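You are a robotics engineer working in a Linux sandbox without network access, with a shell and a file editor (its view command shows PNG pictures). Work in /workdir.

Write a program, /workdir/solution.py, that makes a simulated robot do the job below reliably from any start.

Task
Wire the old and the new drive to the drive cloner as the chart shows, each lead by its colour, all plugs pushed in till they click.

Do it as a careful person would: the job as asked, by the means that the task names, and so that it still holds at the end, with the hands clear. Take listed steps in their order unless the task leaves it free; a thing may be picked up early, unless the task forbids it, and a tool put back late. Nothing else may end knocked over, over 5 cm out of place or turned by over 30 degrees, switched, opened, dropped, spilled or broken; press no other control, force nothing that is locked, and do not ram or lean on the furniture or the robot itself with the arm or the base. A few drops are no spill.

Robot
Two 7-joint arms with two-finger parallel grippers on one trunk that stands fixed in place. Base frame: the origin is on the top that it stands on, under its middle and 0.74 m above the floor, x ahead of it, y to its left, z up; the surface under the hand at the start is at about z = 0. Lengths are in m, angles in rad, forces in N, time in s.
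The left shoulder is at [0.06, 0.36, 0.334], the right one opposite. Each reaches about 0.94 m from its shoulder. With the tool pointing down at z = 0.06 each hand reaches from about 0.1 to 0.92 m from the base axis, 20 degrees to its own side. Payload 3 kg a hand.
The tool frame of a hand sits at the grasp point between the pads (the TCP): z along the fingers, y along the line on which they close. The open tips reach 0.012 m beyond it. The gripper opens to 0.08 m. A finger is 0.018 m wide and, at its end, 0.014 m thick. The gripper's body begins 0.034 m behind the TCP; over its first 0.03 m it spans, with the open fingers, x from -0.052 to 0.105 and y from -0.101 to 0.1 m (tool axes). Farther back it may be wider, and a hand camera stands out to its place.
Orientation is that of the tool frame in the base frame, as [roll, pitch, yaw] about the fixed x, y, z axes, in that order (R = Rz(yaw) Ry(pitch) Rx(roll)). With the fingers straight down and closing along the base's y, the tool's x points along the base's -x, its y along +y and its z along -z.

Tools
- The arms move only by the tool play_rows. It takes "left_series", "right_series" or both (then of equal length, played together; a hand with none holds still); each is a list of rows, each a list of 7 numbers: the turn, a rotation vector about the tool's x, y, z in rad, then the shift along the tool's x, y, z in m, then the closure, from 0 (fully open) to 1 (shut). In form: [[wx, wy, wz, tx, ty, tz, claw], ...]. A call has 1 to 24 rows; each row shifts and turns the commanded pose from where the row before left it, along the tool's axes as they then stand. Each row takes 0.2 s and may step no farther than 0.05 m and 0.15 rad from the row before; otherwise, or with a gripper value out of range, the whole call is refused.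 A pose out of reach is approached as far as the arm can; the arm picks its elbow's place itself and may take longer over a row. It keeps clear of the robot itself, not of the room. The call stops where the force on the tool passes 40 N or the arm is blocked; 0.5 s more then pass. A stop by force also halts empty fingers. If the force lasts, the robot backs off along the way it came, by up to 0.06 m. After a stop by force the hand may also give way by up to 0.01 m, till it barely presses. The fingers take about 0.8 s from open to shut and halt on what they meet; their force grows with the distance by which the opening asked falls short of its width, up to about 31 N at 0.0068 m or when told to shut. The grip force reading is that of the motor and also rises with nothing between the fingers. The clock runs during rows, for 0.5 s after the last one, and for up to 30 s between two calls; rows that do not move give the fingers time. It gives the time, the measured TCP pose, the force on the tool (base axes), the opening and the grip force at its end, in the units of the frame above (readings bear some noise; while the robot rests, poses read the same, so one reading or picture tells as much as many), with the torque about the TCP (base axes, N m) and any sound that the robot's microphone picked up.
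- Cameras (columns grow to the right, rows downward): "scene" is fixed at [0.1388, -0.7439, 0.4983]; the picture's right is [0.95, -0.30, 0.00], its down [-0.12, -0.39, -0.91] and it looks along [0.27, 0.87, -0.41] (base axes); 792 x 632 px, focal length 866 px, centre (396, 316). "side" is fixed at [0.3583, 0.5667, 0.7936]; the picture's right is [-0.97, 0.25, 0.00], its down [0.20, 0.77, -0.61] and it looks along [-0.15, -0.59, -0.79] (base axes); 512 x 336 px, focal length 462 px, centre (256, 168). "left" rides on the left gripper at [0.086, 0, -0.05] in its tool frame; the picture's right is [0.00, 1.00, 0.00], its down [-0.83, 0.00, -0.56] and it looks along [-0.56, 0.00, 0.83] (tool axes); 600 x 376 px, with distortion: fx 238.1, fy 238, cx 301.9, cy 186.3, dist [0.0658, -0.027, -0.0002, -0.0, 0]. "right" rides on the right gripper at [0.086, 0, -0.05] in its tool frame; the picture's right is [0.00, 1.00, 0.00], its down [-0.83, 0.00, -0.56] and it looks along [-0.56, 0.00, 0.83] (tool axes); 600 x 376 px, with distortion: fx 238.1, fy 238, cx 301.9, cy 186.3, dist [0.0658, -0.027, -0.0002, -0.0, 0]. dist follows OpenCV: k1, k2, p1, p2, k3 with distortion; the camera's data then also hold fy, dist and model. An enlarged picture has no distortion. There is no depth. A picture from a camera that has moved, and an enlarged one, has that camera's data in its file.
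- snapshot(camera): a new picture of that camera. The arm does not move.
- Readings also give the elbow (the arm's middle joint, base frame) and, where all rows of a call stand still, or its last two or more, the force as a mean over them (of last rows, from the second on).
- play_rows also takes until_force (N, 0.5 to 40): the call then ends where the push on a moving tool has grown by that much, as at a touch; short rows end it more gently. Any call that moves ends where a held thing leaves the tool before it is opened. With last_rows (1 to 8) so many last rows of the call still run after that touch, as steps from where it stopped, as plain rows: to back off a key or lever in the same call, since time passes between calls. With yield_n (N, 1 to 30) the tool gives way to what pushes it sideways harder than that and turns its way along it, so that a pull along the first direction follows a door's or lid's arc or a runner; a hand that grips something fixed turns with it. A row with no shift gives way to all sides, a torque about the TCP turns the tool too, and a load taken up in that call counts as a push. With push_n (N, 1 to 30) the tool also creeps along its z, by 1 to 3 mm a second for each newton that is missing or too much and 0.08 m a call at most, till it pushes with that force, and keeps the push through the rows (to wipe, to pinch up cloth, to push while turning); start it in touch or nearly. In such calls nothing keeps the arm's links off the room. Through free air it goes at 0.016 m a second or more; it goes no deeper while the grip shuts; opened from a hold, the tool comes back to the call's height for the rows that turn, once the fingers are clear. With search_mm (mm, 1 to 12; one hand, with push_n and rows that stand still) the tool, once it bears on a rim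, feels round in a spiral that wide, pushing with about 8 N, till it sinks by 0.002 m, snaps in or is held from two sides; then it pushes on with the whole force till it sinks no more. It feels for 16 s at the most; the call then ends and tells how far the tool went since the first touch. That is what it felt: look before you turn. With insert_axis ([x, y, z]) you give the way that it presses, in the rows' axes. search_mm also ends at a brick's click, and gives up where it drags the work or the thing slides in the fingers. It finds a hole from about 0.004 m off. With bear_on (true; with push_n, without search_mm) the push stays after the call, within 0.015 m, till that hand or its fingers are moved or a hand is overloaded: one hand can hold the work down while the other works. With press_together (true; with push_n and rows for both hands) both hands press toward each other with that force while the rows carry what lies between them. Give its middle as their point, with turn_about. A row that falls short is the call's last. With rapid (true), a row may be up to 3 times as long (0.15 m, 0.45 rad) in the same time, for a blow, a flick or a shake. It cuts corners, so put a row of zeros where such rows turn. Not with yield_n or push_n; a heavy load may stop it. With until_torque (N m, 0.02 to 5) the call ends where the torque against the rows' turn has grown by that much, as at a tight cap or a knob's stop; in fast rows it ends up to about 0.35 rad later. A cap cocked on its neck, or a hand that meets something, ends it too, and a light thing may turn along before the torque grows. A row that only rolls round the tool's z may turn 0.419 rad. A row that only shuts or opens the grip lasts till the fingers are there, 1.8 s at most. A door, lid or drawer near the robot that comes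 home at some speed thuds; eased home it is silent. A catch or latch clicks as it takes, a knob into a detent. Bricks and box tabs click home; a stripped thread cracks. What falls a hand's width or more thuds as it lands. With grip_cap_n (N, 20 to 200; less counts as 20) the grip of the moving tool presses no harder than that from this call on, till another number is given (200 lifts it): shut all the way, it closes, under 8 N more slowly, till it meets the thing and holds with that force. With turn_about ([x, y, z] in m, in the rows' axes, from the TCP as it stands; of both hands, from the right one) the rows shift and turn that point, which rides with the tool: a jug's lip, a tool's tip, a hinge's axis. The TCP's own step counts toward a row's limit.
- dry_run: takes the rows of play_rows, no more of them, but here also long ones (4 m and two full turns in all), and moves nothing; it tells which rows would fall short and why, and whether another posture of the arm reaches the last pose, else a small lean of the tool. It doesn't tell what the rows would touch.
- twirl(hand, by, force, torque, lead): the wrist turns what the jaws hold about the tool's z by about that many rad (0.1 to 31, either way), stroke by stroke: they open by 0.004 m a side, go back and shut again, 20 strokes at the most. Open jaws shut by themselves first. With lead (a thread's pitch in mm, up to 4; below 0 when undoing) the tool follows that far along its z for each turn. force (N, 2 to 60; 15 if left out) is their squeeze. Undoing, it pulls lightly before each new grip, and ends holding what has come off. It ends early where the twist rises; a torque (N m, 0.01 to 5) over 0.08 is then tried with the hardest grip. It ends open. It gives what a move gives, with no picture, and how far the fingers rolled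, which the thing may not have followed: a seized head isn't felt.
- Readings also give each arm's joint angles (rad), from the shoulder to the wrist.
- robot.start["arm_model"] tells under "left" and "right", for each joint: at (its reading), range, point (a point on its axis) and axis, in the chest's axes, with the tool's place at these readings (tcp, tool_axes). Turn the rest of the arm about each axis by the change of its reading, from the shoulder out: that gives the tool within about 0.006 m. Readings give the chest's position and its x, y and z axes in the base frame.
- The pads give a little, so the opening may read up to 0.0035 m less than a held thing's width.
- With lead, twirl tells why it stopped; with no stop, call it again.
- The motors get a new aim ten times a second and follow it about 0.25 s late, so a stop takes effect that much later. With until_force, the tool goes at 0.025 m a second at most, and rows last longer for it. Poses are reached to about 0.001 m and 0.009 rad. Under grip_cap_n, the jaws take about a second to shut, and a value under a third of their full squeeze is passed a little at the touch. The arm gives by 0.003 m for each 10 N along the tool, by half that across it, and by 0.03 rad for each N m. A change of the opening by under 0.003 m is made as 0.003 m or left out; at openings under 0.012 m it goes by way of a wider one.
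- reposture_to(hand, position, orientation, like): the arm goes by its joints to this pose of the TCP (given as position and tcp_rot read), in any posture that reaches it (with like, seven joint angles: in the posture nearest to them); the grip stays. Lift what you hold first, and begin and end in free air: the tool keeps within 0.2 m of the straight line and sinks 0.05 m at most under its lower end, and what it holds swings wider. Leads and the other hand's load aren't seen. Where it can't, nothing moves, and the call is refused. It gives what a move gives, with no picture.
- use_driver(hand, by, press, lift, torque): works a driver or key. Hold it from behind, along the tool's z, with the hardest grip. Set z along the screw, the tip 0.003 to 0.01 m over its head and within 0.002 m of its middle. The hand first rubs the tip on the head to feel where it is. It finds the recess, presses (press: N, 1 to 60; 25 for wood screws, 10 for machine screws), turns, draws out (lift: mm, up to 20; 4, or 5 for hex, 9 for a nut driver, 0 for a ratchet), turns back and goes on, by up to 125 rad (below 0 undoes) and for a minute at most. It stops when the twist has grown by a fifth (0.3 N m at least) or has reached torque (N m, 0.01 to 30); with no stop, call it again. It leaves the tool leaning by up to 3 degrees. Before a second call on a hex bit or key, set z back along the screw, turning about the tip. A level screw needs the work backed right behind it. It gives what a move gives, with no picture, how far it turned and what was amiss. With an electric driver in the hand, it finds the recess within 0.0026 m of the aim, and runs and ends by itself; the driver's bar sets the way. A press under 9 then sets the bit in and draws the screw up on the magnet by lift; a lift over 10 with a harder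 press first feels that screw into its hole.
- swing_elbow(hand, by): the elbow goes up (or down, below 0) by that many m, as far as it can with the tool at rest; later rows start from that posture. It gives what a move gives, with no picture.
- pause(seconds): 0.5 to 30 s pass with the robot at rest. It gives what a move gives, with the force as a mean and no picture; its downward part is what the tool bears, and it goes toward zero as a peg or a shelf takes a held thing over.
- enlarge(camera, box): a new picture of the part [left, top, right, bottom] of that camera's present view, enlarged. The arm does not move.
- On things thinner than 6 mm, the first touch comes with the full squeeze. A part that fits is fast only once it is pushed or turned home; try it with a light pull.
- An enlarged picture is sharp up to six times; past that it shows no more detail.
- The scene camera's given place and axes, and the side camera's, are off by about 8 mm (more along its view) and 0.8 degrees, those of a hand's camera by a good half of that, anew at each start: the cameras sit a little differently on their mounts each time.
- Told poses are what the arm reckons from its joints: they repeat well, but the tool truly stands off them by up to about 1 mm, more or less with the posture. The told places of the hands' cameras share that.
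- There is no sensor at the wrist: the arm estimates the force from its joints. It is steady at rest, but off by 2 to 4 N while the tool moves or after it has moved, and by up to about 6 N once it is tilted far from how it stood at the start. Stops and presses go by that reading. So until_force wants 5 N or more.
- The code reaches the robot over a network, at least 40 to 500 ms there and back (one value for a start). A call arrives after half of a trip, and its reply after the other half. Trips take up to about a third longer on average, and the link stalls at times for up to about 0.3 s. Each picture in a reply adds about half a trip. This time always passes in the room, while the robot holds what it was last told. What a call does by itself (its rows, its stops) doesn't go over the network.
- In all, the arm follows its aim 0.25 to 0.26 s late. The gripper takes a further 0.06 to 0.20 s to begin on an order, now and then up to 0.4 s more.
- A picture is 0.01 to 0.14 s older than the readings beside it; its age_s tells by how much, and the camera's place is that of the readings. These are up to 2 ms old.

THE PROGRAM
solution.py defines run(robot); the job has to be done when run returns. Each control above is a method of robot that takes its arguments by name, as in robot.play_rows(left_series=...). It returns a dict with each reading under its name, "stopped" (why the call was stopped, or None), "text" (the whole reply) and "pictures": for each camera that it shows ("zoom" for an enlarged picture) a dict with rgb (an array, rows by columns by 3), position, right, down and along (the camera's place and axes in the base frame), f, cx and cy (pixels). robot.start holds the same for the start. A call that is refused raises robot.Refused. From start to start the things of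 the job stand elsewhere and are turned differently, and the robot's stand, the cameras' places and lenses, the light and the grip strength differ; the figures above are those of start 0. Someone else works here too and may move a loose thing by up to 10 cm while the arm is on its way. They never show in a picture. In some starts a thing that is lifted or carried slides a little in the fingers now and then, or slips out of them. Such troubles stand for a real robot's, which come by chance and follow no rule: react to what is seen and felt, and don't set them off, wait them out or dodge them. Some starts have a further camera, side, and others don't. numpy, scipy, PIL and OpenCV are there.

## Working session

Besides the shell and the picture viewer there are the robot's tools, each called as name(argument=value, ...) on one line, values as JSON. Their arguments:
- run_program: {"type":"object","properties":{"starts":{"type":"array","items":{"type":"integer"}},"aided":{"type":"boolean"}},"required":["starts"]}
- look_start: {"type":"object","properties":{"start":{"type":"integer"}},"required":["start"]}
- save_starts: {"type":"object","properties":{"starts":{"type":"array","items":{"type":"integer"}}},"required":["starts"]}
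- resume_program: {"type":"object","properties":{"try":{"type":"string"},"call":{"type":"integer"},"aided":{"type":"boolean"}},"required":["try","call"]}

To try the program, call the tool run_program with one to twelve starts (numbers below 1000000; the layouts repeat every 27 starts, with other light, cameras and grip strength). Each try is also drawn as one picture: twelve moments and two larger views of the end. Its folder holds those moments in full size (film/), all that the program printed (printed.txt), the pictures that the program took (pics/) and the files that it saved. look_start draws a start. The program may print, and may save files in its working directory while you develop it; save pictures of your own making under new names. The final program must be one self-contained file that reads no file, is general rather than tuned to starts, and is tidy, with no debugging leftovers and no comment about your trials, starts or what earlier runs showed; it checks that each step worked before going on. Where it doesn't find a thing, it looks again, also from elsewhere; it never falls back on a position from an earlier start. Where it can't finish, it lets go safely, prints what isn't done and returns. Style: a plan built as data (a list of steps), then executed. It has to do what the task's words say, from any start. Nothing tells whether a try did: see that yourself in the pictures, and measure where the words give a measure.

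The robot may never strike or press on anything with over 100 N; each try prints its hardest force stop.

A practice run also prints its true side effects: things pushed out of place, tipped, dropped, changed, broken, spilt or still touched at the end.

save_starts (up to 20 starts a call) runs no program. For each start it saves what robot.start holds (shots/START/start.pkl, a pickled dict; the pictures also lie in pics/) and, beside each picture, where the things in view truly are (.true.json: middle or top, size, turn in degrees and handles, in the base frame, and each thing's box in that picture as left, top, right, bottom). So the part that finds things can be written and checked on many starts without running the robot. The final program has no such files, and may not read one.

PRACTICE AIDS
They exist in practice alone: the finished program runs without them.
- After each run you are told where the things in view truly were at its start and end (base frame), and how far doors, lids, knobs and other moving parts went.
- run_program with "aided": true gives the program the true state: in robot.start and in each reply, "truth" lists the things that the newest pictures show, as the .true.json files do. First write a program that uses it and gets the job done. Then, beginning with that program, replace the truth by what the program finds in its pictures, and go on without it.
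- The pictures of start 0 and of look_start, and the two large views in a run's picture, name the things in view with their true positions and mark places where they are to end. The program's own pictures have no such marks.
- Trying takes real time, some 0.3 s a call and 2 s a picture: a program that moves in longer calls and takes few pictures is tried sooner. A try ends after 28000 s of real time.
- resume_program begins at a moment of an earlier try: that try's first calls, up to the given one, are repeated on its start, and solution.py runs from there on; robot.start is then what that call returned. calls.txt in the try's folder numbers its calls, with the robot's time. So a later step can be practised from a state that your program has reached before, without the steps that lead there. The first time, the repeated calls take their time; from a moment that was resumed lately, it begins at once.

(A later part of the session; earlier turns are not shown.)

View /workdir/runs/037_start270017/film.png

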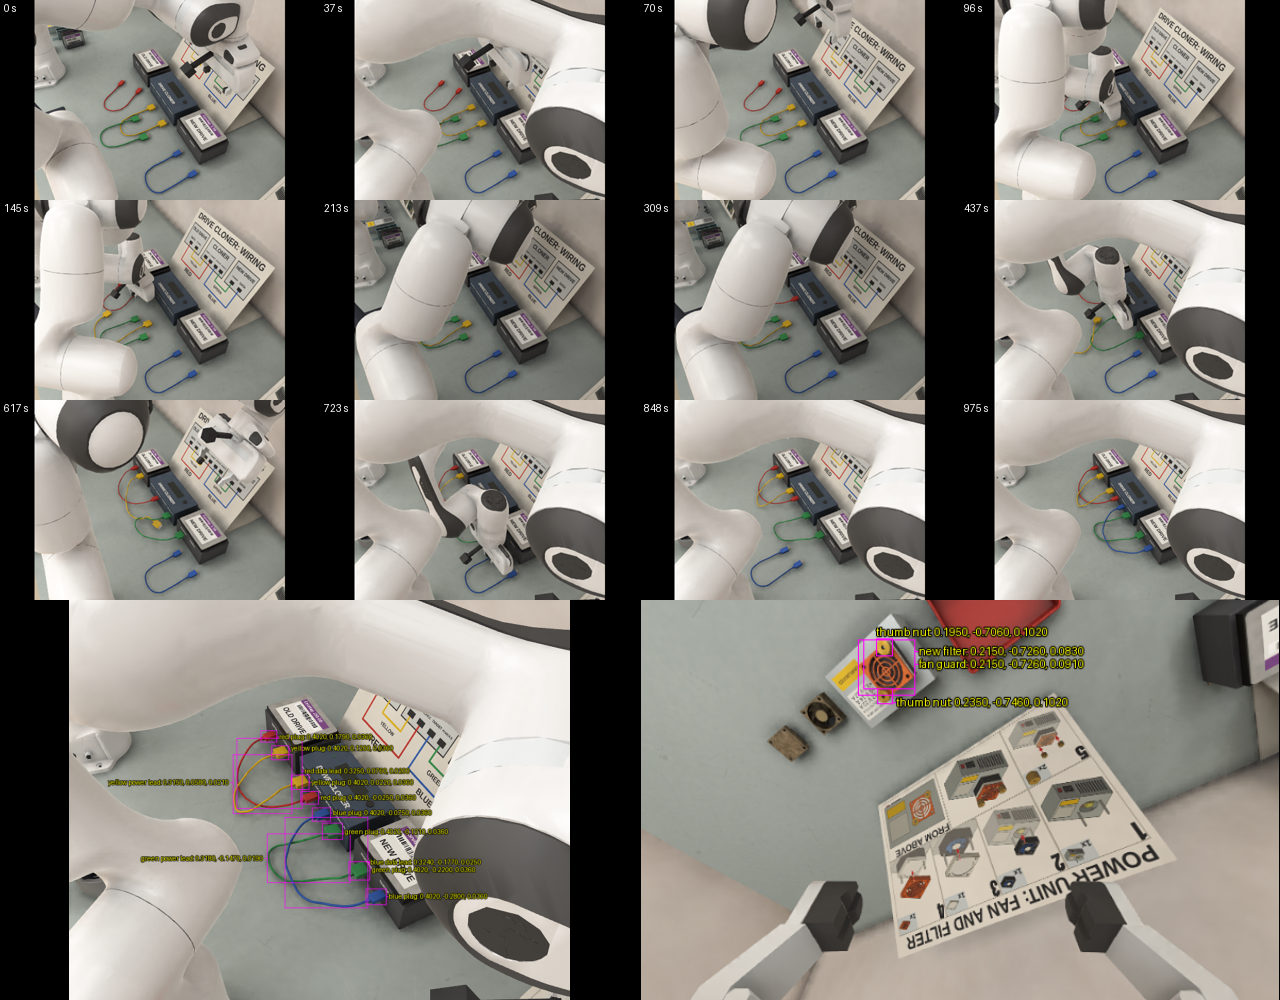

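run_program(starts=[270000,270001,270002,270003,270005,270006,270012,270015])

```text
start 270000: the program ran to its end; ended at 829 s after 503 calls; force stops 0; side effects: none; picture: runs/038_start270000/film.png
truly, at the start (base frame, m): yellow power lead middle [0.168, 0.071, 0.004]; yellow plug middle [0.258, 0.12, 0.005], turned -87.0 degrees; yellow plug middle [0.263, 0.03, 0.005], turned -88.0 degrees; red data lead middle [0.192, 0.187, 0.003]; red plug middle [0.269, 0.256, 0.005], turned -74.0 degrees; red plug middle [0.294, 0.169, 0.005], turned -74.0 degrees; blue data lead middle [0.168, -0.1, 0.003]; blue plug middle [0.269, -0.084, 0.005], turned -107.0 degrees; blue plug middle [0.243, -0.17, 0.005], turned -107.0 degrees; green power lead middle [0.227, 0.046, 0.003]; green plug middle [0.333, 0.056, 0.005], turned -111.0 degrees; green plug middle [0.294, -0.027, 0.005], turned -107.0 degrees; wiring chart middle [0.599, -0.019, 0.133], turned -90.0 degrees
truly, at the end (base frame, m): yellow power lead middle [0.262, 0.122, 0.02]; yellow plug middle [0.352, 0.17, 0.036], turned -90.0 degrees; yellow plug middle [0.352, 0.072, 0.036], turned -91.0 degrees; red data lead middle [0.274, 0.126, 0.027]; red plug middle [0.352, 0.23, 0.036], turned -89.0 degrees; red plug middle [0.352, 0.025, 0.037], turned -90.0 degrees; blue data lead middle [0.274, -0.127, 0.023]; blue plug middle [0.352, -0.025, 0.036], turned -89.0 degrees; blue plug middle [0.352, -0.23, 0.036], turned -91.0 degrees; green power lead middle [0.262, -0.121, 0.022]; green plug middle [0.352, -0.072, 0.036], turned -90.0 degrees; green plug middle [0.352, -0.17, 0.036], turned -90.0 degrees; thumb nut middle [0.185, -0.696, 0.102], turned -90.0 degrees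; fan guard middle [0.165, -0.676, 0.091], turned -90.0 degrees; new filter middle [0.165, -0.676, 0.083], turned -90.0 degrees; leaflet middle [0.444, -0.7, 0.133], turned -90.0 degrees
All plugs are in.

start 270001: the program ran to its end; ended at 824 s after 506 calls; force stops 0; side effects: none; picture: runs/038_start270001/film.png
truly, at the start (base frame, m): yellow power lead middle [0.234, -0.017, 0.003]; yellow plug middle [0.301, 0.062, 0.005], turned -65.0 degrees; yellow plug middle [0.337, -0.02, 0.005], turned -68.0 degrees; red data lead middle [0.276, 0.12, 0.003]; red plug middle [0.353, 0.188, 0.005], turned -75.0 degrees; red plug middle [0.377, 0.101, 0.005], turned -75.0 degrees; blue data lead middle [0.247, -0.352, 0.003]; blue plug middle [0.297, -0.262, 0.005], turned -56.0 degrees; blue plug middle [0.348, -0.337, 0.005], turned -56.0 degrees; green power lead middle [0.244, -0.123, 0.003]; green plug middle [0.334, -0.082, 0.005], turned -92.0 degrees; green plug middle [0.338, -0.168, 0.005], turned -93.0 degrees; wiring chart middle [0.641, -0.028, 0.133], turned -88.0 degrees; leaflet middle [0.494, -0.75, 0.133], turned -90.0 degrees
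truly, at the end (base frame, m): yellow power lead middle [0.312, 0.071, 0.019]; yellow plug middle [0.402, 0.12, 0.036], turned -90.0 degrees; yellow plug middle [0.402, 0.022, 0.036], turned -90.0 degrees; red data lead middle [0.324, 0.077, 0.026]; red plug middle [0.402, 0.18, 0.036], turned -89.0 degrees; red plug middle [0.402, -0.025, 0.036], turned -91.0 degrees; blue data lead middle [0.324, -0.177, 0.027]; blue plug middle [0.402, -0.075, 0.036], turned -90.0 degrees; blue plug middle [0.402, -0.28, 0.036], turned -91.0 degrees; green power lead middle [0.312, -0.17, 0.02]; green plug middle [0.402, -0.122, 0.036], turned -90.0 degrees; green plug middle [0.402, -0.22, 0.036], turned -90.0 degrees; thumb nut middle [0.235, -0.746, 0.102], turned -90.0 degrees; thumb nut middle [0.195, -0.706, 0.102], turned -90.0 degrees; fan guard middle [0.215, -0.726, 0.091], turned -90.0 degrees; new filter middle [0.215, -0.726, 0.083], turned -90.0 degrees
All plugs are in.

start 270002: the program ran to its end; ended at 821 s after 535 calls; force stops 0; side effects: none; picture: runs/038_start270002/film.png
truly, at the start (base frame, m): yellow power lead middle [0.223, 0.093, 0.003]; yellow plug middle [0.321, 0.128, 0.005], turned -96.0 degrees; yellow plug middle [0.311, 0.038, 0.005], turned -96.0 degrees; red data lead middle [0.2, 0.194, 0.003]; red plug middle [0.254, 0.281, 0.005], turned -58.0 degrees; red plug middle [0.303, 0.205, 0.005], turned -58.0 degrees; blue data lead middle [0.233, -0.256, 0.003]; blue plug middle [0.324, -0.209, 0.005], turned -89.0 degrees; blue plug middle [0.326, -0.299, 0.005], turned -89.0 degrees; green power lead middle [0.189, -0.126, 0.003]; green plug middle [0.259, -0.051, 0.005], turned -68.0 degrees; green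 plug middle [0.292, -0.135, 0.005], turned -68.0 degrees; wiring chart middle [0.59, 0.01, 0.133], turned -89.0 degrees
truly, at the end (base frame, m): yellow power lead middle [0.262, 0.121, 0.019]; yellow plug middle [0.352, 0.17, 0.036], turned -90.0 degrees; yellow plug middle [0.352, 0.072, 0.036], turned -90.0 degrees; red data lead middle [0.274, 0.127, 0.026]; red plug middle [0.352, 0.23, 0.036], turned -90.0 degrees; red plug middle [0.352, 0.025, 0.037], turned -90.0 degrees; blue data lead middle [0.274, -0.127, 0.027]; blue plug middle [0.352, -0.025, 0.036], turned -89.0 degrees; blue plug middle [0.352, -0.23, 0.037], turned -91.0 degrees; green power lead middle [0.262, -0.121, 0.019]; green plug middle [0.352, -0.072, 0.036], turned -90.0 degrees; green plug middle [0.352, -0.17, 0.036], turned -90.0 degrees; thumb nut middle [0.185, -0.696, 0.102], turned -90.0 degrees; thumb nut middle [0.145, -0.656, 0.102], turned -90.0 degrees; fan guard middle [0.165, -0.676, 0.091], turned -90.0 degrees; new filter middle [0.165, -0.676, 0.083], turned -90.0 degrees
All plugs are in.

start 270003: the program ran to its end; ended at 741 s after 471 calls; force stops 0; side effects: none; picture: runs/038_start270003/film.png
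truly, at the start (base frame, m): yellow power lead middle [0.228, 0.036, 0.003]; yellow plug middle [0.306, 0.104, 0.005], turned -75.0 degrees; yellow plug middle [0.329, 0.018, 0.005], turned -75.0 degrees; red data lead middle [0.233, 0.269, 0.003]; red plug middle [0.33, 0.303, 0.005], turned -96.0 degrees; red plug middle [0.32, 0.214, 0.005], turned -96.0 degrees; blue data lead middle [0.228, -0.245, 0.003]; blue plug middle [0.312, -0.185, 0.005], turned -80.0 degrees; blue plug middle [0.327, -0.273, 0.005], turned -80.0 degrees; green power lead middle [0.223, -0.095, 0.003]; green plug middle [0.306, -0.035, 0.005], turned -80.0 degrees; green plug middle [0.322, -0.123, 0.005], turned -80.0 degrees; wiring chart middle [0.644, 0.0, 0.133], turned -90.0 degrees
truly, at the end (base frame, m): yellow power lead middle [0.312, 0.121, 0.02]; yellow plug middle [0.402, 0.17, 0.036], turned -90.0 degrees; yellow plug middle [0.402, 0.072, 0.036], turned -90.0 degrees; red data lead middle [0.324, 0.126, 0.027]; red plug middle [0.402, 0.23, 0.036], turned -88.0 degrees; red plug middle [0.402, 0.025, 0.036], turned -90.0 degrees; blue data lead middle [0.325, -0.13, 0.026]; blue plug middle [0.402, -0.025, 0.037], turned -90.0 degrees; blue plug middle [0.402, -0.23, 0.036], turned -91.0 degrees; green power lead middle [0.312, -0.121, 0.019]; green plug middle [0.402, -0.072, 0.036], turned -90.0 degrees; green plug middle [0.402, -0.17, 0.036], turned -90.0 degrees; thumb nut middle [0.235, -0.696, 0.102], turned -90.0 degrees; thumb nut middle [0.195, -0.656, 0.102], turned -90.0 degrees; fan guard middle [0.215, -0.676, 0.091], turned -90.0 degrees; new filter middle [0.215, -0.676, 0.083], turned -90.0 degrees
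All plugs are in.

start 270005: the program ran to its end; ended at 668 s after 468 calls; force stops 0; side effects: none; picture: runs/038_start270005/film.png
truly, at the start (base frame, m): yellow power lead middle [0.238, 0.007, 0.003]; yellow plug middle [0.322, 0.068, 0.005], turned -80.0 degrees; yellow plug middle [0.338, -0.021, 0.005], turned -80.0 degrees; red data lead middle [0.254, 0.201, 0.003]; red plug middle [0.357, 0.2, 0.005], turned -117.0 degrees; red plug middle [0.317, 0.119, 0.005], turned -117.0 degrees; blue data lead middle [0.288, -0.209, 0.003]; blue plug middle [0.39, -0.221, 0.005], turned -122.0 degrees; blue plug middle [0.341, -0.296, 0.005], turned -122.0 degrees; green power lead middle [0.264, -0.099, 0.003]; green plug middle [0.363, -0.079, 0.005], turned -99.0 degrees; green plug middle [0.348, -0.143, 0.005], turned -91.0 degrees; wiring chart middle [0.648, -0.003, 0.133], turned -90.0 degrees
truly, at the end (base frame, m): yellow power lead middle [0.312, 0.07, 0.02]; yellow plug middle [0.402, 0.12, 0.036], turned -89.0 degrees; yellow plug middle [0.402, 0.022, 0.036], turned -89.0 degrees; red data lead middle [0.325, 0.079, 0.027]; red plug middle [0.402, 0.18, 0.036], turned -90.0 degrees; red plug middle [0.402, -0.025, 0.036], turned -90.0 degrees; blue data lead middle [0.323, -0.177, 0.027]; blue plug middle [0.402, -0.076, 0.036], turned -88.0 degrees; blue plug middle [0.402, -0.28, 0.037], turned -91.0 degrees; green power lead middle [0.312, -0.169, 0.02]; green plug middle [0.402, -0.122, 0.036], turned -90.0 degrees; green plug middle [0.402, -0.22, 0.036], turned -90.0 degrees; thumb nut middle [0.235, -0.746, 0.102], turned -90.0 degrees; thumb nut middle [0.195, -0.706, 0.102], turned -90.0 degrees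; fan guard middle [0.215, -0.726, 0.091], turned -90.0 degrees; new filter middle [0.215, -0.726, 0.083], turned -90.0 degrees
All plugs are in.

start 270006: the program ran to its end; ended at 578 s after 401 calls; force stops 0; side effects: none; picture: runs/038_start270006/film.png
truly, at the start (base frame, m): yellow power lead middle [0.256, 0.019, 0.003]; yellow plug middle [0.339, 0.08, 0.005], turned -79.0 degrees; yellow plug middle [0.356, -0.008, 0.005], turned -79.0 degrees; red data lead middle [0.153, 0.177, 0.003]; red plug middle [0.249, 0.212, 0.005], turned -96.0 degrees; red plug middle [0.24, 0.122, 0.005], turned -96.0 degrees; blue data lead middle [0.273, -0.222, 0.003]; blue plug middle [0.369, -0.17, 0.005], turned -96.0 degrees; blue plug middle [0.36, -0.259, 0.005], turned -96.0 degrees; green power lead middle [0.188, -0.113, 0.003]; green plug middle [0.284, -0.077, 0.005], turned -95.0 degrees; green plug middle [0.276, -0.167, 0.005], turned -95.0 degrees; wiring chart middle [0.644, -0.05, 0.133], turned -90.0 degrees
truly, at the end (base frame, m): yellow power lead middle [0.312, 0.071, 0.02]; yellow plug middle [0.402, 0.12, 0.036], turned -90.0 degrees; yellow plug middle [0.402, 0.022, 0.036], turned -90.0 degrees; red data lead middle [0.324, 0.078, 0.027]; red plug middle [0.402, 0.18, 0.036], turned -90.0 degrees; red plug middle [0.402, -0.025, 0.037], turned -91.0 degrees; blue data lead middle [0.325, -0.184, 0.023]; blue plug middle [0.402, -0.076, 0.037], turned -88.0 degrees; blue plug middle [0.402, -0.28, 0.036], turned -91.0 degrees; green power lead middle [0.311, -0.171, 0.024]; green plug middle [0.402, -0.122, 0.036], turned -90.0 degrees; green plug middle [0.402, -0.22, 0.036], turned -89.0 degrees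; thumb nut middle [0.235, -0.746, 0.102], turned -90.0 degrees; thumb nut middle [0.195, -0.706, 0.102], turned -90.0 degrees; fan guard middle [0.215, -0.726, 0.091], turned -90.0 degrees; new filter middle [0.215, -0.726, 0.083], turned -90.0 degrees
All plugs are in.

start 270012: the program ran to its end; ended at 670 s after 504 calls; force stops 0; side effects: none; picture: runs/038_start270012/film.png
truly, at the start (base frame, m): yellow power lead middle [0.276, -0.015, 0.003]; yellow plug middle [0.348, 0.059, 0.005], turned -70.0 degrees; yellow plug middle [0.379, -0.025, 0.005], turned -70.0 degrees; red data lead middle [0.258, 0.163, 0.003]; red plug middle [0.341, 0.224, 0.005], turned -79.0 degrees; red plug middle [0.358, 0.136, 0.005], turned -79.0 degrees; blue data lead middle [0.271, -0.195, 0.003]; blue plug middle [0.366, -0.153, 0.005], turned -92.0 degrees; blue plug middle [0.362, -0.243, 0.005], turned -92.0 degrees; green power lead middle [0.21, -0.099, 0.003]; green plug middle [0.313, -0.091, 0.005], turned -111.0 degrees; green plug middle [0.279, -0.175, 0.006], turned -111.0 degrees; wiring chart middle [0.646, -0.043, 0.133], turned -89.0 degrees
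truly, at the end (base frame, m): yellow power lead middle [0.312, 0.071, 0.019]; yellow plug middle [0.402, 0.12, 0.036], turned -90.0 degrees; yellow plug middle [0.402, 0.022, 0.036], turned -90.0 degrees; red data lead middle [0.325, 0.08, 0.026]; red plug middle [0.402, 0.18, 0.036], turned -90.0 degrees; red plug middle [0.402, -0.025, 0.036], turned -91.0 degrees; blue data lead middle [0.324, -0.178, 0.022]; blue plug middle [0.402, -0.076, 0.036], turned -87.0 degrees; blue plug middle [0.402, -0.279, 0.036], turned -92.0 degrees; green power lead middle [0.311, -0.17, 0.024]; green plug middle [0.402, -0.122, 0.036], turned -91.0 degrees; green plug middle [0.402, -0.22, 0.037], turned -90.0 degrees; thumb nut middle [0.235, -0.746, 0.102], turned -90.0 degrees; thumb nut middle [0.195, -0.706, 0.102], turned -90.0 degrees; fan guard middle [0.215, -0.726, 0.091], turned -90.0 degrees; new filter middle [0.215, -0.726, 0.083], turned -90.0 degrees
All plugs are in.

start 270015: the program ran to its end; ended at 996 s after 674 calls; force stops 0; side effects: none; picture: runs/038_start270015/film.png
truly, at the start (base frame, m): yellow power lead middle [0.209, 0.058, 0.004]; yellow plug middle [0.313, 0.054, 0.006], turned -118.0 degrees; yellow plug middle [0.269, -0.026, 0.006], turned -118.0 degrees; red data lead middle [0.291, 0.042, 0.003]; red plug middle [0.356, 0.121, 0.005], turned -65.0 degrees; red plug middle [0.394, 0.04, 0.005], turned -64.0 degrees; blue data lead middle [0.263, -0.233, 0.003]; blue plug middle [0.365, -0.239, 0.005], turned -119.0 degrees; blue plug middle [0.321, -0.317, 0.005], turned -119.0 degrees; green power lead middle [0.252, -0.049, 0.003]; green plug middle [0.351, -0.02, 0.005], turned -97.0 degrees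; green plug middle [0.336, -0.109, 0.005], turned -100.0 degrees; wiring chart middle [0.644, -0.05, 0.133], turned -90.0 degrees
truly, at the end (base frame, m): yellow power lead middle [0.312, 0.072, 0.02]; yellow plug middle [0.402, 0.12, 0.036], turned -90.0 degrees; yellow plug middle [0.402, 0.022, 0.037], turned -91.0 degrees; red data lead middle [0.324, 0.076, 0.028]; red plug middle [0.402, 0.18, 0.036], turned -88.0 degrees; red plug middle [0.402, -0.025, 0.036], turned -90.0 degrees; blue data lead middle [0.324, -0.176, 0.026]; blue plug middle [0.402, -0.075, 0.036], turned -90.0 degrees; blue plug middle [0.402, -0.279, 0.036], turned -92.0 degrees; green power lead middle [0.312, -0.17, 0.019]; green plug middle [0.403, -0.122, 0.036], turned -90.0 degrees; green plug middle [0.402, -0.22, 0.036], turned -90.0 degrees; thumb nut middle [0.235, -0.746, 0.102], turned -90.0 degrees; thumb nut middle [0.195, -0.706, 0.102], turned -90.0 degrees; fan guard middle [0.215, -0.726, 0.091], turned -90.0 degrees; new filter middle [0.215, -0.726, 0.083], turned -90.0 degrees
All plugs are in.
```

```bash
cd /workdir && md5sum solution.py && wc -l solution.py && ls runs | tail -12
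```

```text
1d8338744daca7cc5c3fab1ca308c5c3  solution.py
1478 solution.py
037_start270016
037_start270017
037_start270018
037_start270024
038_start270000
038_start270001
038_start270002
038_start270003
038_start270005
038_start270006
038_start270012
038_start270015
```

run_program(starts=[270019,270020,270021,270022,270023,270025,270026])

```text
start 270019: the program ran to its end; ended at 954 s after 569 calls; force stops 0; side effects: none; picture: runs/039_start270019/film.png
truly, at the start (base frame, m): yellow power lead middle [0.228, 0.04, 0.003]; yellow plug middle [0.325, 0.076, 0.005], turned -95.0 degrees; yellow plug middle [0.317, -0.014, 0.005], turned -95.0 degrees; red data lead middle [0.293, 0.232, 0.003]; red plug middle [0.384, 0.282, 0.005], turned -87.0 degrees; red plug middle [0.388, 0.192, 0.005], turned -87.0 degrees; blue data lead middle [0.265, -0.335, 0.003]; blue plug middle [0.335, -0.26, 0.005], turned -69.0 degrees; blue plug middle [0.367, -0.344, 0.005], turned -69.0 degrees; green power lead middle [0.201, -0.16, 0.003]; green plug middle [0.252, -0.071, 0.005], turned -55.0 degrees; green plug middle [0.303, -0.144, 0.005], turned -55.0 degrees; wiring chart middle [0.643, -0.053, 0.133], turned -90.0 degrees; red scrap tray middle [0.23, -0.565, 0.013], turned -90.0 degrees
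truly, at the end (base frame, m): yellow power lead middle [0.312, 0.071, 0.02]; yellow plug middle [0.402, 0.12, 0.036], turned -90.0 degrees; yellow plug middle [0.402, 0.022, 0.036], turned -90.0 degrees; red data lead middle [0.325, 0.078, 0.027]; red plug middle [0.402, 0.18, 0.036], turned -89.0 degrees; red plug middle [0.402, -0.025, 0.037], turned -90.0 degrees; blue data lead middle [0.324, -0.177, 0.026]; blue plug middle [0.402, -0.075, 0.036], turned -90.0 degrees; blue plug middle [0.402, -0.28, 0.036], turned -91.0 degrees; green power lead middle [0.312, -0.17, 0.019]; green plug middle [0.402, -0.122, 0.036], turned -90.0 degrees; green plug middle [0.402, -0.22, 0.036], turned -90.0 degrees; thumb nut middle [0.235, -0.746, 0.102], turned -90.0 degrees; thumb nut middle [0.195, -0.706, 0.102], turned -90.0 degrees; fan guard middle [0.215, -0.726, 0.091], turned -90.0 degrees; new filter middle [0.215, -0.726, 0.083], turned -90.0 degrees
All plugs are in.

start 270020: the program ran to its end; ended at 1101 s after 662 calls; force stops 0; side effects: none; picture: runs/039_start270020/film.png
truly, at the start (base frame, m): yellow power lead middle [0.25, 0.081, 0.003]; yellow plug middle [0.353, 0.068, 0.005], turned -123.0 degrees; yellow plug middle [0.303, -0.008, 0.005], turned -123.0 degrees; red data lead middle [0.276, 0.287, 0.003]; red plug middle [0.378, 0.272, 0.005], turned -124.0 degrees; red plug middle [0.327, 0.198, 0.005], turned -124.0 degrees; blue data lead middle [0.272, -0.36, 0.003]; blue plug middle [0.346, -0.288, 0.005], turned -72.0 degrees; blue plug middle [0.374, -0.374, 0.005], turned -72.0 degrees; green power lead middle [0.297, -0.072, 0.003]; green plug middle [0.394, -0.033, 0.005], turned -95.0 degrees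; green plug middle [0.386, -0.122, 0.005], turned -95.0 degrees; wiring chart middle [0.648, -0.052, 0.133], turned -90.0 degrees; leaflet middle [0.494, -0.75, 0.133], turned -90.0 degrees; red scrap tray middle [0.23, -0.565, 0.013], turned -90.0 degrees
truly, at the end (base frame, m): yellow power lead middle [0.312, 0.071, 0.019]; yellow plug middle [0.402, 0.12, 0.036], turned -90.0 degrees; yellow plug middle [0.402, 0.022, 0.036], turned -90.0 degrees; red data lead middle [0.325, 0.08, 0.027]; red plug middle [0.402, 0.18, 0.036], turned -89.0 degrees; red plug middle [0.402, -0.025, 0.037], turned -91.0 degrees; blue data lead middle [0.323, -0.177, 0.028]; blue plug middle [0.402, -0.075, 0.037], turned -90.0 degrees; blue plug middle [0.402, -0.28, 0.036], turned -92.0 degrees; green power lead middle [0.312, -0.174, 0.021]; green plug middle [0.402, -0.122, 0.036], turned -89.0 degrees; green plug middle [0.402, -0.22, 0.036], turned -90.0 degrees; thumb nut middle [0.235, -0.746, 0.102], turned -90.0 degrees; thumb nut middle [0.195, -0.706, 0.102], turned -90.0 degrees; fan guard middle [0.215, -0.726, 0.091], turned -90.0 degrees; new filter middle [0.215, -0.726, 0.083], turned -90.0 degrees
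All plugs are in.

start 270021: the program ran to its end; ended at 743 s after 446 calls; force stops 0; side effects: none; picture: runs/039_start270021/film.png
truly, at the start (base frame, m): yellow power lead middle [0.281, 0.034, 0.003]; yellow plug middle [0.378, 0.067, 0.005], turned -97.0 degrees; yellow plug middle [0.367, -0.023, 0.005], turned -97.0 degrees; red data lead middle [0.164, 0.191, 0.003]; red plug middle [0.266, 0.198, 0.005], turned -112.0 degrees; red plug middle [0.233, 0.114, 0.005], turned -112.0 degrees; blue data lead middle [0.273, -0.221, 0.003]; blue plug middle [0.376, -0.22, 0.005], turned -115.0 degrees; blue plug middle [0.338, -0.301, 0.005], turned -115.0 degrees; green power lead middle [0.178, -0.083, 0.003]; green plug middle [0.276, -0.051, 0.005], turned -97.0 degrees; green plug middle [0.264, -0.14, 0.005], turned -97.0 degrees; wiring chart middle [0.637, -0.065, 0.133], turned -91.0 degrees; leaflet middle [0.494, -0.75, 0.133], turned -90.0 degrees; red scrap tray middle [0.23, -0.565, 0.013], turned -90.0 degrees
truly, at the end (base frame, m): yellow power lead middle [0.312, 0.071, 0.02]; yellow plug middle [0.402, 0.12, 0.036], turned -90.0 degrees; yellow plug middle [0.402, 0.022, 0.036], turned -89.0 degrees; red data lead middle [0.325, 0.079, 0.027]; red plug middle [0.402, 0.18, 0.036], turned -89.0 degrees; red plug middle [0.402, -0.025, 0.036], turned -90.0 degrees; blue data lead middle [0.324, -0.177, 0.023]; blue plug middle [0.402, -0.075, 0.036], turned -89.0 degrees; blue plug middle [0.402, -0.279, 0.036], turned -92.0 degrees; green power lead middle [0.312, -0.171, 0.022]; green plug middle [0.402, -0.122, 0.036], turned -90.0 degrees; green plug middle [0.402, -0.22, 0.036], turned -90.0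 degrees; thumb nut middle [0.235, -0.746, 0.102], turned -90.0 degrees; thumb nut middle [0.195, -0.706, 0.102], turned -90.0 degrees; fan guard middle [0.215, -0.726, 0.091], turned -90.0 degrees; new filter middle [0.215, -0.726, 0.083], turned -90.0 degrees
All plugs are in.

start 270022: the program ran to its end; ended at 866 s after 559 calls; force stops 0; side effects: none; picture: runs/039_start270022/film.png
truly, at the start (base frame, m): yellow power lead middle [0.239, 0.023, 0.003]; yellow plug middle [0.333, 0.066, 0.005], turned -92.0 degrees; yellow plug middle [0.33, -0.024, 0.005], turned -92.0 degrees; red data lead middle [0.252, 0.144, 0.003]; red plug middle [0.325, 0.216, 0.005], turned -71.0 degrees; red plug middle [0.354, 0.131, 0.005], turned -71.0 degrees; blue data lead middle [0.303, -0.389, 0.003]; blue plug middle [0.363, -0.305, 0.005], turned -61.0 degrees; blue plug middle [0.406, -0.384, 0.005], turned -61.0 degrees; green power lead middle [0.202, -0.068, 0.003]; green plug middle [0.304, -0.082, 0.005], turned -123.0 degrees; green plug middle [0.254, -0.157, 0.005], turned -123.0 degrees; wiring chart middle [0.644, -0.05, 0.133], turned -90.0 degrees
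truly, at the end (base frame, m): yellow power lead middle [0.312, 0.071, 0.019]; yellow plug middle [0.402, 0.12, 0.036], turned -90.0 degrees; yellow plug middle [0.402, 0.022, 0.036], turned -90.0 degrees; red data lead middle [0.325, 0.079, 0.026]; red plug middle [0.402, 0.18, 0.036], turned -90.0 degrees; red plug middle [0.402, -0.025, 0.036], turned -90.0 degrees; blue data lead middle [0.323, -0.178, 0.027]; blue plug middle [0.402, -0.076, 0.036], turned -88.0 degrees; blue plug middle [0.402, -0.28, 0.036], turned -90.0 degrees; green power lead middle [0.312, -0.171, 0.021]; green plug middle [0.402, -0.122, 0.036], turned -90.0 degrees; green plug middle [0.402, -0.22, 0.036], turned -90.0 degrees; thumb nut middle [0.235, -0.746, 0.102], turned -90.0 degrees; thumb nut middle [0.195, -0.706, 0.102], turned -90.0 degrees; fan guard middle [0.215, -0.726, 0.091], turned -90.0 degrees; new filter middle [0.215, -0.726, 0.083], turned -90.0 degrees
All plugs are in.

start 270023: the program ran to its end; ended at 776 s after 523 calls; force stops 0; side effects: none; picture: runs/039_start270023/film.png
truly, at the start (base frame, m): yellow power lead middle [0.209, 0.05, 0.003]; yellow plug middle [0.311, 0.062, 0.005], turned -109.0 degrees; yellow plug middle [0.283, -0.023, 0.005], turned -109.0 degrees; red data lead middle [0.169, 0.192, 0.003]; red plug middle [0.271, 0.206, 0.005], turned -108.0 degrees; red plug middle [0.243, 0.12, 0.005], turned -108.0 degrees; blue data lead middle [0.171, -0.18, 0.003]; blue plug middle [0.265, -0.138, 0.005], turned -92.0 degrees; blue plug middle [0.262, -0.228, 0.005], turned -92.0 degrees; green power lead middle [0.29, -0.085, 0.003]; green plug middle [0.391, -0.058, 0.005], turned -103.0 degrees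; green plug middle [0.371, -0.146, 0.005], turned -103.0 degrees; wiring chart middle [0.635, -0.036, 0.133], turned -88.0 degrees
truly, at the end (base frame, m): yellow power lead middle [0.312, 0.071, 0.02]; yellow plug middle [0.402, 0.12, 0.036], turned -90.0 degrees; yellow plug middle [0.402, 0.022, 0.036], turned -90.0 degrees; red data lead middle [0.325, 0.078, 0.027]; red plug middle [0.402, 0.18, 0.036], turned -90.0 degrees; red plug middle [0.402, -0.025, 0.036], turned -90.0 degrees; blue data lead middle [0.325, -0.177, 0.022]; blue plug middle [0.402, -0.075, 0.036], turned -89.0 degrees; blue plug middle [0.402, -0.28, 0.036], turned -91.0 degrees; green power lead middle [0.312, -0.17, 0.021]; green plug middle [0.402, -0.122, 0.036], turned -91.0 degrees; green plug middle [0.402, -0.22, 0.036], turned -90.0 degrees; thumb nut middle [0.235, -0.746, 0.102], turned -90.0 degrees; thumb nut middle [0.195, -0.706, 0.102], turned -90.0 degrees; fan guard middle [0.215, -0.726, 0.091], turned -90.0 degrees; new filter middle [0.215, -0.726, 0.083], turned -90.0 degrees
All plugs are in.

start 270025: the program ran to its end; ended at 715 s after 507 calls; force stops 0; side effects: none; picture: runs/039_start270025/film.png
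truly, at the start (base frame, m): yellow power lead middle [0.24, 0.037, 0.003]; yellow plug middle [0.336, 0.077, 0.005], turned -93.0 degrees; yellow plug middle [0.33, -0.013, 0.005], turned -93.0 degrees; red data lead middle [0.291, 0.25, 0.003]; red plug middle [0.393, 0.239, 0.005], turned -122.0 degrees; red plug middle [0.345, 0.162, 0.005], turned -122.0 degrees; blue data lead middle [0.259, -0.169, 0.003]; blue plug middle [0.359, -0.149, 0.005], turned -104.0 degrees; blue plug middle [0.337, -0.236, 0.005], turned -104.0 degrees; green power lead middle [0.216, -0.104, 0.004]; green plug middle [0.317, -0.088, 0.005], turned -108.0 degrees; green plug middle [0.291, -0.174, 0.005], turned -106.0 degrees; wiring chart middle [0.636, -0.032, 0.133], turned -90.0 degrees
truly, at the end (base frame, m): yellow power lead middle [0.312, 0.071, 0.019]; yellow plug middle [0.402, 0.12, 0.036], turned -90.0 degrees; yellow plug middle [0.402, 0.022, 0.036], turned -90.0 degrees; red data lead middle [0.324, 0.079, 0.026]; red plug middle [0.402, 0.18, 0.036], turned -89.0 degrees; red plug middle [0.402, -0.025, 0.037], turned -91.0 degrees; blue data lead middle [0.324, -0.177, 0.027]; blue plug middle [0.402, -0.075, 0.036], turned -90.0 degrees; blue plug middle [0.402, -0.28, 0.036], turned -91.0 degrees; green power lead middle [0.312, -0.171, 0.02]; green plug middle [0.402, -0.122, 0.036], turned -90.0 degrees; green plug middle [0.402, -0.22, 0.036], turned -90.0 degrees; thumb nut middle [0.235, -0.746, 0.102], turned -90.0 degrees; thumb nut middle [0.195, -0.706, 0.102], turned -90.0 degrees; fan guard middle [0.215, -0.726, 0.091], turned -90.0 degrees; new filter middle [0.215, -0.726, 0.083], turned -90.0 degrees
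All plugs are in.

start 270026: the program ran to its end; ended at 803 s after 560 calls; force stops 0; side effects: none; picture: runs/039_start270026/film.png
truly, at the start (base frame, m): yellow power lead middle [0.277, -0.002, 0.003]; yellow plug middle [0.337, 0.082, 0.005], turned -62.0 degrees; yellow plug middle [0.38, 0.002, 0.005], turned -62.0 degrees; red data lead middle [0.152, 0.178, 0.003]; red plug middle [0.255, 0.184, 0.005], turned -112.0 degrees; red plug middle [0.221, 0.101, 0.005], turned -112.0 degrees; blue data lead middle [0.263, -0.299, 0.003]; blue plug middle [0.365, -0.293, 0.005], turned -113.0 degrees; blue plug middle [0.33, -0.376, 0.005], turned -113.0 degrees; green power lead middle [0.233, -0.114, 0.003]; green plug middle [0.335, -0.102, 0.005], turned -109.0 degrees; green plug middle [0.305, -0.187, 0.005], turned -109.0 degrees; wiring chart middle [0.647, -0.09, 0.133], turned -90.0 degrees
truly, at the end (base frame, m): yellow power lead middle [0.312, 0.071, 0.019]; yellow plug middle [0.402, 0.12, 0.036], turned -90.0 degrees; yellow plug middle [0.402, 0.022, 0.036], turned -90.0 degrees; red data lead middle [0.324, 0.08, 0.026]; red plug middle [0.402, 0.18, 0.036], turned -89.0 degrees; red plug middle [0.402, -0.025, 0.036], turned -91.0 degrees; blue data lead middle [0.324, -0.177, 0.027]; blue plug middle [0.402, -0.075, 0.036], turned -90.0 degrees; blue plug middle [0.402, -0.28, 0.036], turned -91.0 degrees; green power lead middle [0.312, -0.17, 0.02]; green plug middle [0.402, -0.122, 0.036], turned -90.0 degrees; green plug middle [0.402, -0.22, 0.036], turned -90.0 degrees; thumb nut middle [0.235, -0.746, 0.102], turned -90.0 degrees; thumb nut middle [0.195, -0.706, 0.102], turned -90.0 degrees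; fan guard middle [0.215, -0.726, 0.091], turned -90.0 degrees; new filter middle [0.215, -0.726, 0.083], turned -90.0 degrees
Trying to find the ports with the left camera: 9 ports are seen instead of 8.
All plugs are in.
```

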